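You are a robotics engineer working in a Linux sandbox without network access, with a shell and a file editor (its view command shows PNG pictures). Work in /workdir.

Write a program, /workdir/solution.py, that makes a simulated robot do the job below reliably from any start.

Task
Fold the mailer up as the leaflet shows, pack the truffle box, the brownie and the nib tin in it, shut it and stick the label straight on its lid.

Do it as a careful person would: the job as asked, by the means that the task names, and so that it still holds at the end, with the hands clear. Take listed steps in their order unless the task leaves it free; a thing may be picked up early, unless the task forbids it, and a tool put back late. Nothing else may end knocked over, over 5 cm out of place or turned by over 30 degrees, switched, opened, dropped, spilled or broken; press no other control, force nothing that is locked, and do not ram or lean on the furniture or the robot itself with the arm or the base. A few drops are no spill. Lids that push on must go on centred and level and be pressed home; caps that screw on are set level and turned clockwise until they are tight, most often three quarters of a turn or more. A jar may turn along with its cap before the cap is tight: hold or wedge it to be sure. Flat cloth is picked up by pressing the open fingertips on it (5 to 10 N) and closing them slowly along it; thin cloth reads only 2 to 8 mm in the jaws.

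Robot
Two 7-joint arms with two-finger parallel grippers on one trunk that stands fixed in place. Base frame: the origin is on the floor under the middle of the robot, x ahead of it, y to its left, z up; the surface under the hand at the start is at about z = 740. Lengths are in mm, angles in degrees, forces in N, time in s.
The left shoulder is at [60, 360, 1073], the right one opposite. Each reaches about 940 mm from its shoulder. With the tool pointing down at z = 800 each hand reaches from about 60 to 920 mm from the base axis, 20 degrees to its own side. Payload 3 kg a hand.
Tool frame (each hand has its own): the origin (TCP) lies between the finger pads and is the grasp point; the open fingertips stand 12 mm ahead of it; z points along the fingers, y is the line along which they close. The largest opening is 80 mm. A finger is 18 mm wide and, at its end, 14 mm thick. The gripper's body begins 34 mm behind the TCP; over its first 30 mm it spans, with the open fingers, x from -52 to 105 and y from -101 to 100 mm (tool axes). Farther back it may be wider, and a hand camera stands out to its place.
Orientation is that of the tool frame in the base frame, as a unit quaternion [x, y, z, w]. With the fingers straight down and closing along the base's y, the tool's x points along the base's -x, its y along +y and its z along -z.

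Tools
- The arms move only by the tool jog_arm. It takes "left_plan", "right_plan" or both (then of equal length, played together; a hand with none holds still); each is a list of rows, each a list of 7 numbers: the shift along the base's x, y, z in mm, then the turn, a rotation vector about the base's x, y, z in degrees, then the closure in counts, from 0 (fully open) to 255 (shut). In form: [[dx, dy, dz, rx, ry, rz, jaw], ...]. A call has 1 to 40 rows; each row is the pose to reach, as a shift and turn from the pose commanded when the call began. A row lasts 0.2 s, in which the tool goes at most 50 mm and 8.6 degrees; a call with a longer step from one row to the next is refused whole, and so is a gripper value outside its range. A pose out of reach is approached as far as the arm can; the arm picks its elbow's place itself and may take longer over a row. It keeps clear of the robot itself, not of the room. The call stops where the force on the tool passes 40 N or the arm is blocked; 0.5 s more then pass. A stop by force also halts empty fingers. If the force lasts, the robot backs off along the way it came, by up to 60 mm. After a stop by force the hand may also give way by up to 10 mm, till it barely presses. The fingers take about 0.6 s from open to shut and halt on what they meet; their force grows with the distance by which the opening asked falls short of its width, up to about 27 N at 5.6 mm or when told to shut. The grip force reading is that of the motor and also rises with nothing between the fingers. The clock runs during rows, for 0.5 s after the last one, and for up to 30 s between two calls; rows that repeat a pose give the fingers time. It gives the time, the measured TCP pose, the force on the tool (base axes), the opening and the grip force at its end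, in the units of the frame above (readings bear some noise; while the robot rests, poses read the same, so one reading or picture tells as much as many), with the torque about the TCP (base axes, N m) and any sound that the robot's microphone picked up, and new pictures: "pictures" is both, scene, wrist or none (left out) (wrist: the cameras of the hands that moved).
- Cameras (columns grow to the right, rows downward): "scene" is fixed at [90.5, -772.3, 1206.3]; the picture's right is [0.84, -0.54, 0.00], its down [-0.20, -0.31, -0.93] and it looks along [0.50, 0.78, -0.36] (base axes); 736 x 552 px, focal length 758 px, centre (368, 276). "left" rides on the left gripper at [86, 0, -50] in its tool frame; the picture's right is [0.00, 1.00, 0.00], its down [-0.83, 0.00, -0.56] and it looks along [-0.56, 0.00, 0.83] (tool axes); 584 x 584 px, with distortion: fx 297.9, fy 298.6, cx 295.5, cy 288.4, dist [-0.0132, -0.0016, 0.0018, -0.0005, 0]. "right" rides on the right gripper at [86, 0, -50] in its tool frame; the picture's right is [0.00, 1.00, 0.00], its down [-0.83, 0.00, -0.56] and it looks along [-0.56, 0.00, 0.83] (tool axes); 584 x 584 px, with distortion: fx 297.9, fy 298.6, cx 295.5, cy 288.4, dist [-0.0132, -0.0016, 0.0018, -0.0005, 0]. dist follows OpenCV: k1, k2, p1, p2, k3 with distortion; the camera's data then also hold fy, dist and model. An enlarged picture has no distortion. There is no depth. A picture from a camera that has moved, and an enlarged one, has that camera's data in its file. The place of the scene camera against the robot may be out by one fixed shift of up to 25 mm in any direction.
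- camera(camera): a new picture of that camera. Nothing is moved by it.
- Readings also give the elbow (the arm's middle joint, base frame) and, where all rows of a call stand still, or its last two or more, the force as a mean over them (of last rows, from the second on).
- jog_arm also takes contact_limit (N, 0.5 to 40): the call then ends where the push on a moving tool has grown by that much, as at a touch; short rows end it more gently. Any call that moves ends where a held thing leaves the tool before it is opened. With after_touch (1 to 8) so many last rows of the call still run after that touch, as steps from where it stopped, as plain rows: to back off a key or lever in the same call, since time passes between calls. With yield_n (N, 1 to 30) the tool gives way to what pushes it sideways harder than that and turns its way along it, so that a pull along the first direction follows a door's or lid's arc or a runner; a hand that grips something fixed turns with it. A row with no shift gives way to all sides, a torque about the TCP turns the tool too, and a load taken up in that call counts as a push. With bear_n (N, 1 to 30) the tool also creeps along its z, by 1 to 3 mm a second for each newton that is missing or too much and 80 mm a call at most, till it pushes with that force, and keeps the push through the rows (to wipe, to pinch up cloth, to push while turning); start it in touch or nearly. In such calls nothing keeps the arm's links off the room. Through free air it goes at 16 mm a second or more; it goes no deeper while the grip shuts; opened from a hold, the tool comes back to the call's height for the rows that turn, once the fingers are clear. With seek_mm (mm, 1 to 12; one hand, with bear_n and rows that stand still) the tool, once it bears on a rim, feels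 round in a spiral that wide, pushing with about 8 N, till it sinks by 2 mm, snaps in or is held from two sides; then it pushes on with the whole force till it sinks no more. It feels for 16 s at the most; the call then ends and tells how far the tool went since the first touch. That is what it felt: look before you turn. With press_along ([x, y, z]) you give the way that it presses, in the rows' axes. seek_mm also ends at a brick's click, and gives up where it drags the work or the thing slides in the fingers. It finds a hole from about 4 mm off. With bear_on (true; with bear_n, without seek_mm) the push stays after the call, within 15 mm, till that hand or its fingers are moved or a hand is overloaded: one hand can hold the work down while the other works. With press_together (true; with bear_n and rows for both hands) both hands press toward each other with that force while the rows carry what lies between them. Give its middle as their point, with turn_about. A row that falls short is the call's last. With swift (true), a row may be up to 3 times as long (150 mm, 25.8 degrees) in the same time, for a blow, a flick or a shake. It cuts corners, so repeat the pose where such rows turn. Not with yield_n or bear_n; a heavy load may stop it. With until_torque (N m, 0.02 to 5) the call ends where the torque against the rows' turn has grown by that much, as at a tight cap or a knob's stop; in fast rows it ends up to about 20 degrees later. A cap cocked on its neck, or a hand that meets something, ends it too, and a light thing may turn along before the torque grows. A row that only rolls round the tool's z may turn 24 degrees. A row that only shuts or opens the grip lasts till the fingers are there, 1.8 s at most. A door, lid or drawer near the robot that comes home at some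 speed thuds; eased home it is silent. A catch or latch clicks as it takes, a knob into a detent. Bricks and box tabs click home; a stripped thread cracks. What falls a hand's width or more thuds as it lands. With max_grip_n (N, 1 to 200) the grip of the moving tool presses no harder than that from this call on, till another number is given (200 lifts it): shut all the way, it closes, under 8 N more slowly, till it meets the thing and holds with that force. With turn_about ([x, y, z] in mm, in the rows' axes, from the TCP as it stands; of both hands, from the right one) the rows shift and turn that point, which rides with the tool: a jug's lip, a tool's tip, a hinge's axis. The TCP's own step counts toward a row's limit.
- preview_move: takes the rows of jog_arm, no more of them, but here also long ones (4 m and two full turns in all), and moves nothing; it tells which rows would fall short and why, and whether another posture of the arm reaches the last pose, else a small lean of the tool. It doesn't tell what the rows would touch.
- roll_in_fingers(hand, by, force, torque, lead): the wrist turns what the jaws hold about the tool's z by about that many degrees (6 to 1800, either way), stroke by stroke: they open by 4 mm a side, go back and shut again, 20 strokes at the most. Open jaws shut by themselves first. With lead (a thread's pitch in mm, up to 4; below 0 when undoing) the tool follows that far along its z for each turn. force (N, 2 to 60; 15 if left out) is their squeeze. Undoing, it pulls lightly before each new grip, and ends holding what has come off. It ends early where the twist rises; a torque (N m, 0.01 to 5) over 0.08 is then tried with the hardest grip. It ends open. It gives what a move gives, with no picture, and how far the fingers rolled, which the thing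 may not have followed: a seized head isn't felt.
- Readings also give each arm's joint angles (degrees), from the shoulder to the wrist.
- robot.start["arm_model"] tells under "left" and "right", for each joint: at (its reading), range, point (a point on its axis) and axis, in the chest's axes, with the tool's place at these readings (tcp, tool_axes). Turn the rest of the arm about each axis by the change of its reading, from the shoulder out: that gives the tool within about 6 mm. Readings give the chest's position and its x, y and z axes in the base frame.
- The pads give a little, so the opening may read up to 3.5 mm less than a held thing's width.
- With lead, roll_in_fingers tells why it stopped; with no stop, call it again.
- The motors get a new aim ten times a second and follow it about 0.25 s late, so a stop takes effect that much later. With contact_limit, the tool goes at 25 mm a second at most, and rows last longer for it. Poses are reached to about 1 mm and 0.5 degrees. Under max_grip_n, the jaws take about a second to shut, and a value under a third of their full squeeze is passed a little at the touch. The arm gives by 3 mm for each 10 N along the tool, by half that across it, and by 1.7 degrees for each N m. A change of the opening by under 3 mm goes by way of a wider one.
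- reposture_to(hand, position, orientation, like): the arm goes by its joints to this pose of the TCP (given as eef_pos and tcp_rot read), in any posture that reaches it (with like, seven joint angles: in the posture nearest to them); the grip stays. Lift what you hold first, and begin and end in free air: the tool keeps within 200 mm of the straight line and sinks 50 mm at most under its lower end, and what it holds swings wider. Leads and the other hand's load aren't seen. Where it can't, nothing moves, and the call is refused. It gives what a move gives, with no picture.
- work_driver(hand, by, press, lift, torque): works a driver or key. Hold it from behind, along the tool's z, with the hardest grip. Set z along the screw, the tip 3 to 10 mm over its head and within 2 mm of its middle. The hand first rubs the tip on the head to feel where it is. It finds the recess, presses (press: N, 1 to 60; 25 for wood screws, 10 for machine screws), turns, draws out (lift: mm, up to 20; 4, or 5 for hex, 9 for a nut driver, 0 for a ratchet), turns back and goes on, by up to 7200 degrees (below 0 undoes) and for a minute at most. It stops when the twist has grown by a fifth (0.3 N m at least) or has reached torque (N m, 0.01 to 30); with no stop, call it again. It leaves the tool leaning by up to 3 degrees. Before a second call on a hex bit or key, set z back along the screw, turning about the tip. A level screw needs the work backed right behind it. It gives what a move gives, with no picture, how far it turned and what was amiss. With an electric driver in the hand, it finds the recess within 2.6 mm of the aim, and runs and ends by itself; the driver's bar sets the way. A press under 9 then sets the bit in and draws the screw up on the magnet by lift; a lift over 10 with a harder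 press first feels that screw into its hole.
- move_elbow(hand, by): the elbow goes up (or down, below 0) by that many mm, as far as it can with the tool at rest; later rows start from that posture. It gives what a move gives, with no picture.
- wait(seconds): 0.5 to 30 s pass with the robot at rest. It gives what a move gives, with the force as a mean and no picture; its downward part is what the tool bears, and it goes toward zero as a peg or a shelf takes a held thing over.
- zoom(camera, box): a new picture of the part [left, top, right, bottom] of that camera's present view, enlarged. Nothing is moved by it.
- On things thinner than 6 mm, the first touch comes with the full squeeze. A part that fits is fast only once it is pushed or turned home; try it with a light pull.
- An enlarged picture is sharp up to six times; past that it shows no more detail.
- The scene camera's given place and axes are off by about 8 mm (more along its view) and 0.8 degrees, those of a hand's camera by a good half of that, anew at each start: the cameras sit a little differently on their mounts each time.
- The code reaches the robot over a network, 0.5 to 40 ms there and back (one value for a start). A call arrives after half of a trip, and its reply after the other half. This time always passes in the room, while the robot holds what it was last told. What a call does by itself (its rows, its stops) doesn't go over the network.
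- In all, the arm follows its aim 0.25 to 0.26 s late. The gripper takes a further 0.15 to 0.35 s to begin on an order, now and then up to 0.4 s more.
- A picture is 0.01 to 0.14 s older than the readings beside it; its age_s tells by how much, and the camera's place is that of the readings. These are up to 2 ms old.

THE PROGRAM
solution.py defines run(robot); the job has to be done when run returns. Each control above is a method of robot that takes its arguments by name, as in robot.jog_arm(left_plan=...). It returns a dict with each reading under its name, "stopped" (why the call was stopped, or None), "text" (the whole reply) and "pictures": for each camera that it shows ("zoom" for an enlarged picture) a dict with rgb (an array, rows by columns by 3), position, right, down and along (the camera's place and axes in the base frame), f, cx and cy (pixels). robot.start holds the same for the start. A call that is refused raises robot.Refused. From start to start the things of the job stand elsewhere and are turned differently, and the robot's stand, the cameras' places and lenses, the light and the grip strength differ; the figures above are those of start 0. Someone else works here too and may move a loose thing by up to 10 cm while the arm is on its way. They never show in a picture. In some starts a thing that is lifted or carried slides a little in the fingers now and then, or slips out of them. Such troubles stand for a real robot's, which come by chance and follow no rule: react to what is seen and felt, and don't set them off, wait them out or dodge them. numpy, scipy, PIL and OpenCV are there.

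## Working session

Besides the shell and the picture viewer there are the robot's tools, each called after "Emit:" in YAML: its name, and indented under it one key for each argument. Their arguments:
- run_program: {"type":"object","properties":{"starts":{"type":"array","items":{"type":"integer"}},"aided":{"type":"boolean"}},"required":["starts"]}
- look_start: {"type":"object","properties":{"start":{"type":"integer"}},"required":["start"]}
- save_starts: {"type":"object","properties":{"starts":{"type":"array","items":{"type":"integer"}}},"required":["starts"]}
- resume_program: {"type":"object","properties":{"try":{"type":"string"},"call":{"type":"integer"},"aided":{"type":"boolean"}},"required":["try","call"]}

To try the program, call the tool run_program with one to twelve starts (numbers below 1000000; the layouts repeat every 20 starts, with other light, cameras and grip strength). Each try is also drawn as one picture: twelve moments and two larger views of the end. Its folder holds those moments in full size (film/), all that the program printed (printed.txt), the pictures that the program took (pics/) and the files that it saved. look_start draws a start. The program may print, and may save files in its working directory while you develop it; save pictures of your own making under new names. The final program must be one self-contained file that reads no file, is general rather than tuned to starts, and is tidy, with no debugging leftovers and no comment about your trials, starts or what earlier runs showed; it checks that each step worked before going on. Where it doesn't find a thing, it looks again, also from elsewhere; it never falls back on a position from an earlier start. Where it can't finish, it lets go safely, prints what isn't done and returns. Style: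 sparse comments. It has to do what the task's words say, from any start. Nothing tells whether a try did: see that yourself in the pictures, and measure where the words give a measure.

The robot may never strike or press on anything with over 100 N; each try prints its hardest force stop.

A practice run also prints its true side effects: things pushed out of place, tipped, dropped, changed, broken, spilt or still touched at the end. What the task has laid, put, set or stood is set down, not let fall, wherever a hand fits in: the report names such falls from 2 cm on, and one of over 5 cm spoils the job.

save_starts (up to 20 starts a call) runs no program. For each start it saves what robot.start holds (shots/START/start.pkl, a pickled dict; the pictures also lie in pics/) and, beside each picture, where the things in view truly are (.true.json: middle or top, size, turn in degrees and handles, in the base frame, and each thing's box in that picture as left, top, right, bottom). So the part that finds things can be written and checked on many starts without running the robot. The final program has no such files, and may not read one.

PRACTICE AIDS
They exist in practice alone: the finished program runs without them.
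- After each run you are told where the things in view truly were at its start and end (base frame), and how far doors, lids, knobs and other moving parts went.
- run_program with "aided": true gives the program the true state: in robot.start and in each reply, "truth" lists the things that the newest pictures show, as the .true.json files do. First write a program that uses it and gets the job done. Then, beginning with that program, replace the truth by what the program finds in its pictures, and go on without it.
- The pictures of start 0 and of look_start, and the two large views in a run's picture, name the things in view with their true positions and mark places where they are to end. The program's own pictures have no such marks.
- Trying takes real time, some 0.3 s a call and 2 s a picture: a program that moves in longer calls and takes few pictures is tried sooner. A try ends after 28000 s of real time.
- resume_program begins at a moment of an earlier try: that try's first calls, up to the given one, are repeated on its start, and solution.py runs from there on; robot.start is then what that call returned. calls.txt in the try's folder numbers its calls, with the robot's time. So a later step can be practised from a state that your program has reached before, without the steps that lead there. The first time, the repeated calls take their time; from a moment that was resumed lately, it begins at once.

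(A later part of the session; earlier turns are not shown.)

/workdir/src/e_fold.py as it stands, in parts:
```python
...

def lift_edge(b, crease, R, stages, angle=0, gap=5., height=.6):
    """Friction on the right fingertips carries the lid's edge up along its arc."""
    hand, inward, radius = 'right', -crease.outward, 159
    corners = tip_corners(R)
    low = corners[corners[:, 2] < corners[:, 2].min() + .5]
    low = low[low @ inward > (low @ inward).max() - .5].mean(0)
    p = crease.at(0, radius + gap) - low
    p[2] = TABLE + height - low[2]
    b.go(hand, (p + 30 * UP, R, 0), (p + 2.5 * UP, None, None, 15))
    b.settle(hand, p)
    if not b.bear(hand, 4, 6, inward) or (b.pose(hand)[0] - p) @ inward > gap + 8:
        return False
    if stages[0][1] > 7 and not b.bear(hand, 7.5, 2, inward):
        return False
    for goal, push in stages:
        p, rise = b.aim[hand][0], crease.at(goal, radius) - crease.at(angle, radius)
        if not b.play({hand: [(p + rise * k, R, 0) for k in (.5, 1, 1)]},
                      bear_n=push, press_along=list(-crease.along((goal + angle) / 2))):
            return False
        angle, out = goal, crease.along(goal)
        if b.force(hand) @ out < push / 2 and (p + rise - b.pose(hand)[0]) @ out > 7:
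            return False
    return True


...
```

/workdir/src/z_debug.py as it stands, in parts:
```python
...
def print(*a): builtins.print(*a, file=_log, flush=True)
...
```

View /workdir/pics/m1.png

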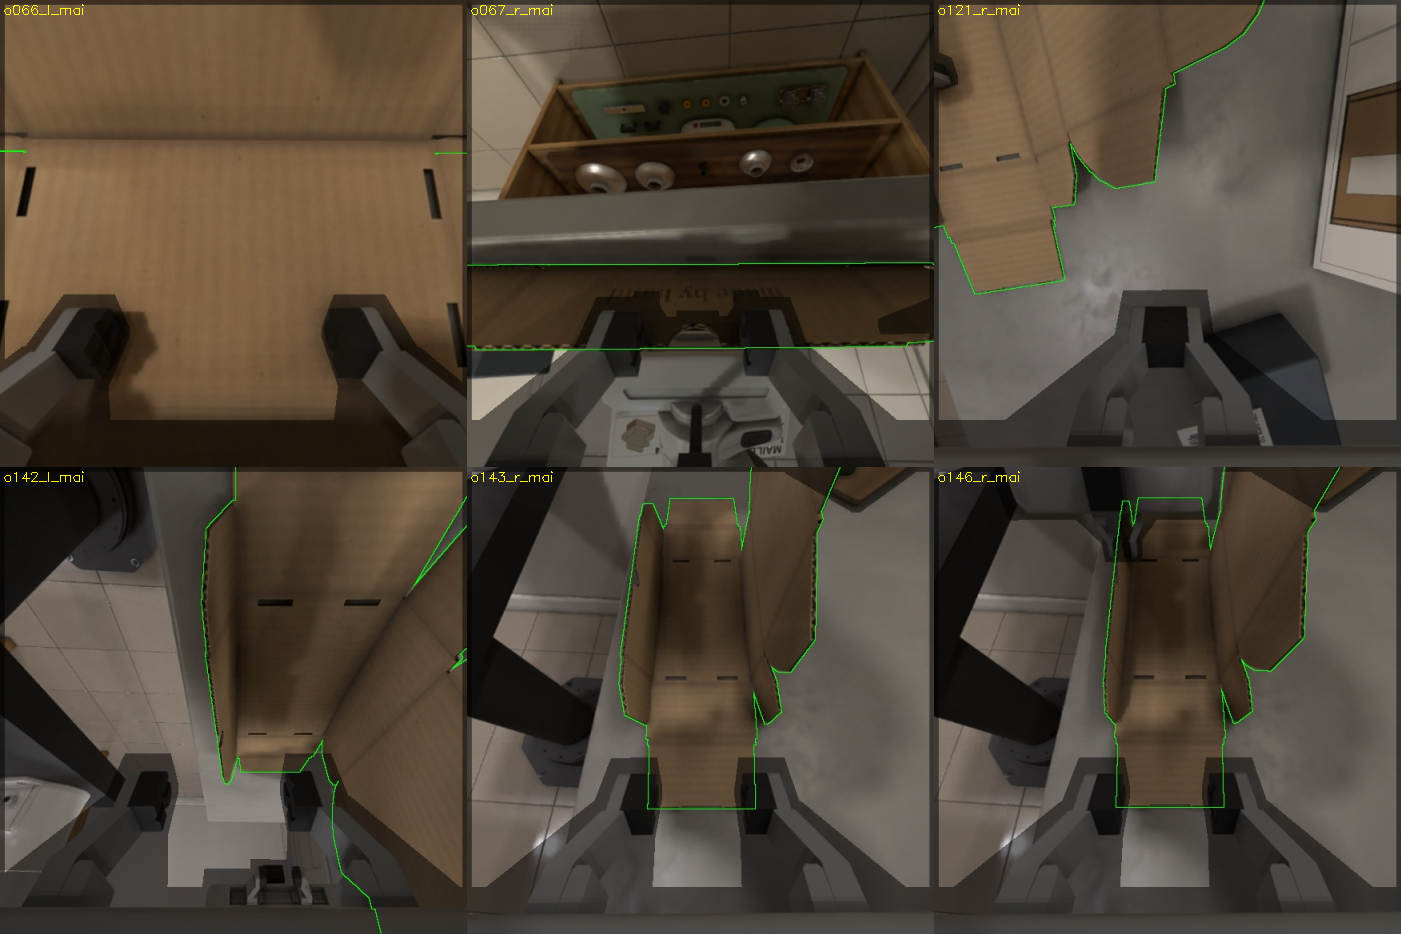

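```bash
cd /workdir/runs; sed -n '/=== raise the lid/,/=== fold the back/p' 047_start132/log.txt | grep -v "raise_lid+13\|edge+1[01] r$" | sed 's/lift_edge/L/; s/ fit mailer//' | tr '\n' ';' | cut -c1-2600; echo; echo; sed -n '/fold the right ears call 186/,/call 233/p' 047_start132/log.txt | grep -v " r$" | cut -c1-130 | head -32; grep -h "squeeze_flap+8" 047*/log.txt | grep -o "w=[0-9.]*" | tr '\n' ' '; grep -h "board\[\|feede\[" 047*/log.txt | cut -c1-150
```

```text
=== raise the lid call 86 t=123;[87] raise_lid+3 l r; raise_lid+5 0.86/330 [434. -21. 8.] err[2.3 -1.6 0.6] Fro=73/80;[94] L+8 r;[95] L+9 r;[97] L+12 rF=[4 0 0];[98] L+16 rF=[4 -1 0];[99] L+16 rF=[7 -1 0] Bac=6 Lid=5 rWin=3;[100] L+16 rF=[6 -2 1] Bac=9 Lid=9;[101] L+16 rF=[4 -1 0] Bac=14 Lid=12 rWin=8;[102] L+16 rF=[5 -2 1] Bac=20;[103] L+16 rF=[5 -3 1] Bac=26;[104] raise_lid+16 r Bac=5 Lid=-2 rWin=0;[105] L+8 r;[106] L+9 r;[107] L+9 r;[109] L+16 r;[110] L+16 r;[111] L+16 r;[112] L+16 r;[113] L+16 r;[114] raise_lid+21 r;[115] raise_lid+22 r;[116] raise_lid+23 r; raise_lid+27 0.87/124 [435. -22. 7.] err[3.2 -2.4 0.1] !!ERR Fro=73/80 Bac=4/5;[118] L+8 r;[119] L+9 r;[120] L+9 r;[122] L+12 rF=[3 0 0];[123] L+16 rF=[4 0 0] Bac=8;[124] L+16 rF=[6 -2 0] Bac=12 Lid=2;[125] L+16 rF=[5 -1 1] Bac=16 Lid=5 rWin=4;[126] L+16 rF=[4 -2 1] Bac=21 Lid=8;[127] L+16 rF=[3 -2 0] Bac=26;[128] L+16 rF=[3 -2 1] Bac=32 Lid=12;[129] raise_lid+16 r Bac=7 Lid=-2;[130] L+8 r;[131] L+9 r;[132] L+9 r;[134] L+16 rF=[4 2 1];[135] L+16 rF=[7 0 2] Bac=16 Lid=3;[136] L+16 rF=[6 0 2] Bac=24 Lid=8 rWin=7;[137] L+16 rF=[5 0 2] Bac=33 Lid=13;[138] L+16 rF=[5 -1 5] Bac=44;[139] raise_lid+21 r Bac=13 rWin=-1;[140] raise_lid+22 r;[141] raise_lid+23 r; raise_lid+27 0.73/113 [435. -23. 6.] err[3.8 -2.2 -0.6] !!ERR Fro=73/79 Bac=20/13 Lid=3/12;[143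] L+8 r Bac=10;[144] L+9 r;[145] L+9 r;[146] L+9 r;[147] L+10 rF=[4 0 3];[148] L+12 rF=[6 0 3];[149] L+16 rF=[3 1 1];[150] L+16 r Bac=16;[151] L+16 r Bac=20 Lid=18;[152] L+16 rF=[3 1 2];[153] L+16 r Bac=24;[154] L+16 r Bac=28 Lid=24;[155] raise_lid+16 r Bac=19 Lid=17;[156] L+8 r Bac=10 Lid=12;[157] L+9 r;[159] L+16 rF=[3 1 1] Bac=13;[160] L+16 r Bac=19 Lid=16;[161] L+16 rF=[2 1 2] Bac=23 Lid=21;[162] L+16 r Bac=31 Lid=26 rWin=3;[163] L+16 r Bac=41 Lid=31;[164] raise_lid+21 rF=[2 1 3] Bac=72 Lid=41 rWin=7;[165] raise_lid+22 r Bac=18 Lid=17 rWin=-0;[166] raise_lid+23 r; raise_lid+27 0.68/111 [435. -23. 6.] err[3.9 -2.5 0.1] !!ERR Fro=73/79 Bac=30/18 Lid=2/17;=== fold the back wall call 167 t=231;


=== fold the right ears call 186 t=278
   place [ 425. -204.   -5.] edge 281 gaps [36, 141, 137, 78, 26] [84]
[187] take_hold+5 l r maile[431 -30 741 6 0]
 fit mailer take_hold+7 0.74/404 [432. -31. 6.] err[1.1 -1.5 -0.1]
[190] take_hold+10 l maile[511 -55 741 -3 0]
Trouble while trying to fold the right ears: the front wall was missed
[191] clear_hands+7 l w=13.9
[192] clear_hands+8 l w=13.9
[193] clear_hands+9 l w=13.9 Lid=20
=== fold the right ears call 196 t=293
   place [ 425. -204.   -5.] edge 281 gaps [35, 141, 137, 78, 26] [84]
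 fit mailer take_hold+7 0.05/373 [424. -32. 7.] err[-87.5 23.4 9.5] !!ERR
 fit mailer take_hold+7 0.91/390 [511. -57. -3.] err[-0. -1.8 -0.5]
[200] take_hold+10 l w=2.7 Fro=90 Bac=83
 fit mailer take_hold+15 0.68/134 [513. -57. -4.] err[1.3 -1.6 0.4]
[203] carry+6 l w=2.7 r maile[426 -204 742 -5 0]
[204] take_hold+17 lF=[-1 -1 3] w=2.7
[205] take_hold+17 lF=[-3 4 14] w=2.7
 fit mailer take_hold+18 0.71/135 [428. -206. -5.] err[1.7 -1.7 -0.1]
[209] squeeze_flap+7 r rfEar=155
[210] squeeze_flap+8 rF=[0 -1 4] w=4.7 rfEar=172
[211] squeeze_flap+10 r rfEar=141
[212] squeeze_flap+11 r rfEar=92
[213] squeeze_flap+6 rF=[-4 -9 4] feede[595 -296 777 -32 0] label[559 -273 815 -32 0]
[214] squeeze_flap+7 rF=[-9 -14 1] Bac=87 rbEar=131
[215] squeeze_flap+8 rF=[1 -14 -1] w=3.7 rbEar=172 feede[596 -293 777 -32 0] label[560 -270 815 -32 0]
[216] squeeze_flap+10 rF=[-3 -10 1] rbEar=127
[217] squeeze_flap+11 r rbEar=92
[218] squeeze_flap+6 rF=[0 -3 0]
[219] squeeze_flap+7 rF=[-9 -9 1] rbEar=130
[220] squeeze_flap+8 rF=[0 -12 3] w=4.1 rbEar=172
[221] squeeze_flap+10 rF=[0 -9 2] rbEar=127
w=4.0 w=4.2 w=4.0 w=4.2 w=4.4 w=4.3 w=4.7 w=3.7 w=4.1 w=4.0 w=3.8 w=3.8 w=3.9 w=4.5 w=4.0 w=3.8 w=4.0 w=4.5 [213] squeeze_flap+6 rF=[-4 -9 4] feede[595 -296 777 -32 0] label[559 -273 815 -32 0]
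[215] squeeze_flap+8 rF=[1 -14 -1] w=3.7 rbEar=172 feede[596 -293 777 -32 0] label[560 -270 815 -32 0]
[247] squeeze_flap+8 rF=[0 -10 1] w=3.8 Bac=87 rbEar=172 maile[428 -203 742 -4 0] feede[596 -290 777 -33 0] label[560 -267 815 -33 0]
```

```bash
cd /workdir/runs; for s in 119 120 124 129; do sed -n '/=== raise the lid/,/=== fold the back/p' 047_start$s/log.txt | grep "Bac\|rF\|maile" | sed 's/lift_edge/L/; s/ fit mailer//; s/raise_lid/R/; s/^\[[0-9]*\] //; s/ rWin=[-0-9]*//; s/ [lr]bEar=[-0-9]*//g' | tr '\n' ';' | cut -c1-1700; echo; echo; done;  sed -n '/=== fold the back/,/=== fold the right/p' 047_start120/log.txt | cut -c1-120
```

```text
 R+5 0.83/358 [492. 12. 4.] err[1.9 -1.5 -0.6] Fro=73/76;L+12 rF=[4 0 0];L+16 rF=[4 0 0];L+16 rF=[6 -2 0] Bac=6 Lid=5;L+16 rF=[8 -2 0] Bac=9 Lid=8;L+16 rF=[5 -2 0] Bac=14 Lid=12;L+16 rF=[5 -2 1] Bac=20;L+16 rF=[6 -2 1] Bac=26;R+16 r Bac=5 Lid=-2; R+27 0.87/126 [491. 9. 4.] err[1.7 -2.8 0.2] Bac=4/5;L+12 rF=[4 1 0];L+16 rF=[5 0 0] Bac=8;L+16 rF=[6 -2 1] Bac=12 Lid=2;L+16 rF=[5 -1 1] Bac=16;L+16 rF=[4 -2 1] Bac=21 Lid=8;L+16 rF=[4 -1 1] Bac=26;L+16 rF=[4 0 2] Bac=32 Lid=11;R+16 r Bac=7 Lid=-2;L+16 rF=[4 0 0] Bac=10;L+16 rF=[5 0 1] Bac=18 Lid=3;L+16 rF=[5 -2 2] Bac=26 Lid=8;L+16 rF=[4 -1 3] Bac=35 Lid=13;L+16 rF=[4 -2 3] Bac=47;R+21 r Bac=85 Lid=9;R+22 r Bac=35 Lid=1; R+27 0.86/110 [491. 9. 3.] err[1.9 -3.4 -0.6] !!ERR Bac=36/35;


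 R+5 0.97/343 [376. -19. -4.] err[2.4 -0.5 -0.4] Fro=84/76;L+12 rF=[5 -2 -1];L+16 rF=[5 -3 0];L+16 rF=[7 -4 0] Bac=6 Lid=6;L+16 rF=[6 -4 1] Bac=10 Lid=9;L+16 rF=[4 -4 0] Bac=14 Lid=12;L+16 rF=[5 -6 1] Bac=21;L+16 rF=[5 -3 2] Bac=27;R+16 r Bac=5 Lid=-2;L+16 rF=[5 0 0] Bac=9;L+16 rF=[6 -1 0] Bac=16 Lid=5;L+16 rF=[6 -1 0] Bac=24 Lid=11;L+16 rF=[4 -1 2] Bac=34 Lid=14;L+16 rF=[4 -3 4] Bac=46;R+21 r Bac=85 Lid=8;R+22 r Bac=34 Lid=1; R+27 0.86/111 [375. -20. -5.] err[2.5 -0.6 -0.2] Fro=84/76 Bac=35/34;


 R+5 0.94/354 [489. -38. 4.] err[2.4 -2.2 0.1] Fro=75/77;L+12 rF=[5 1 -1];L+16 rF=[6 0 0];L+16 rF=[6 -2 0] Bac=6 Lid=5;L+16 rF=[7 -3 0] Bac=10 Lid=9;L+16 rF=[5 -3 0] Bac=14 Lid=12;L+16 rF=[5 -2 1] Bac=20;L+16 rF=[4 -4 1] Bac=26;R+16 r Bac=6 Lid=-2;L+16 rF=[4 1 1] Bac=9;L+16 rF=[7 -1 1] Bac=16 Lid=5;L+16 rF=[5 0 2] Bac=24 Lid=10;L+16 rF=[6 -1 2] Bac=34 Lid=14;L+16 rF=[4 0 2] Bac=46;R+21 rF=[2 0 2] Bac=85 Lid=8;R+22 r Bac=35 Lid=1; R+27 0.89/108 [488. -40. 3.] err[2. -2.4 0.2] Bac=35/35;


 R+5 0.90/317 [375. -38. -5.] err[0.7 -2.2 -0.2] Fro=78/77;L+12 rF=[4 -1 0];L+16 rF=[6 -2 -1];L+16 rF=[7 -2 1] Bac=6 Lid=6;L+16 rF=[5 -4 1] Bac=10 Lid=9;L+16 rF=[4 -3 0] Bac=14 Lid=12;L+16 rF=[4 -1 0] Bac=20;L+16 rF=[4 -3 2] Bac=26;R+16 r Bac=5 Lid=-2;L+16 rF=[5 0 2] Bac=9;L+16 rF=[8 -2 1] Bac=16 Lid=5;L+16 rF=[4 -4 1] Bac=24 Lid=10;L+16 rF=[5 -3 2] Bac=33 Lid=15;L+16 rF=[6 -1 5] Bac=44;R+21 r Bac=84 Lid=10;R+22 r Bac=34 Lid=2; R+27 0.94/104 [373. -40. -6.] err[1.2 -2.9 -0.1] Bac=34/34;


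=== fold the back wall call 92 t=129
[93] fold_back+4 l
[94] fold_back+5 l r
 fit mailer fold_back+7 0.89/338 [374. -19. -5.] err[1.1 0.3 -0.1]
[97] fold_back+8 l
[98] fold_back+8 lF=[-1 1 3]
[99] fold_back+8 lF=[-2 2 11]
[100] fold_back+8 lF=[-4 3 17]
[101] fold_back+21 r Bac=26 rWin=-2
[102] fold_back+23 r Lid=7 rWin=1
[103] fold_back+24 r
[104] fold_back+25 rF=[1 0 5] Bac=136 Lid=2
[105] fold_back+26 rF=[3 -2 26] Bac=145 lbEar=-14 rbEar=-14
[106] fold_back+27 wait Bac=151 lbEar=-39 rbEar=-39
[107] fold_back+28 r Bac=89 lbEar=-16
[108] fold_back+30 l
[109] fold_back+34 r rbEar=-16
 fit mailer fold_back+35 0.90/459 [373. -19. -5.] err[1.4 0. -0.2] Bac=89/89
=== fold the right ears call 111 t=173
```

```bash
cd /workdir/runs; ls 047_start119/film 047_start132/film; grep "^\[\(7[89]\|8[0-9]\|9[0-2]\)\]" 047_start119/log.txt | cut -c1-80 | tr '\n' ';'; echo; sed -n '80,92p' 047_start119/calls.txt | tr '\n' ';'; echo;  sed -n '104,116p' 047_start132/calls.txt | tr '\n' ';'; grep -n "def edge_lift" -A32 ../dev/steps.py | head -60
```

```text
047_start119/film:
00_0s.png
01_32s.png
02_49s.png
03_70s.png
04_89s.png
05_112s.png
06_126s.png
07_148s.png
08_178s.png
09_219s.png
10_260s.png
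11_301s.png

047_start132/film:
00_0s.png
01_39s.png
02_57s.png
03_78s.png
04_101s.png
05_121s.png
06_153s.png
07_183s.png
08_230s.png
09_285s.png
10_336s.png
11_412s.png
[78] lift_edge+16 rF=[8 -2 0] Bac=9 Lid=8;[79] lift_edge+16 rF=[5 -2 0] Bac=14 Lid=12 rWin=9;[80] lift_edge+16 rF=[5 -2 1] Bac=20;[81] lift_edge+16 rF=[6 -2 1] Bac=26;[82] raise_lid+16 r Bac=5 Lid=-2 rWin=0;[83] lift_edge+8 r;[84] lift_edge+9 r;[85] lift_edge+9 r;[86] lift_edge+10 r;[87] lift_edge+16 r;[88] lift_edge+16 r;[89] lift_edge+16 r;[90] lift_edge+16 r;[91] lift_edge+16 r;[92] raise_lid+21 r;
80 118.3 s jog_arm;81 119.5 s jog_arm;82 121.2 s jog_arm;83 122.4 s jog_arm;84 123.3 s jog_arm;85 124.2 s jog_arm;86 126.0 s jog_arm;87 127.1 s jog_arm;88 128.2 s jog_arm;89 129.4 s jog_arm;90 130.5 s jog_arm;91 131.6 s jog_arm;92 133.4 s jog_arm;
104 148.4 s jog_arm;105 149.6 s jog_arm;106 150.5 s jog_arm;107 151.5 s jog_arm;108 153.2 s jog_arm;109 154.3 s jog_arm;110 155.5 s jog_arm;111 156.6 s jog_arm;112 157.8 s jog_arm;113 158.9 s jog_arm;114 160.6 s jog_arm;115 163.6 s jog_arm;116 165.1 s jog_arm;
```

```bash
cd /workdir; python3 - <<'E'
import cv2, numpy as np
a=cv2.imread('runs/047_start119/film/06_126s.png'); b=cv2.imread('runs/047_start132/film/06_153s.png'); print(a.shape)
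cv2.imwrite('pics/m1.png', np.hstack([cv2.resize(a[220:400,300:540],None,fx=2.6,fy=2.6,interpolation=cv2.INTER_CUBIC),cv2.resize(b[220:400,250:490],None,fx=2.6,fy=2.6,interpolation=cv2.INTER_CUBIC)]))
E
```

```text
(400, 640, 3)
```

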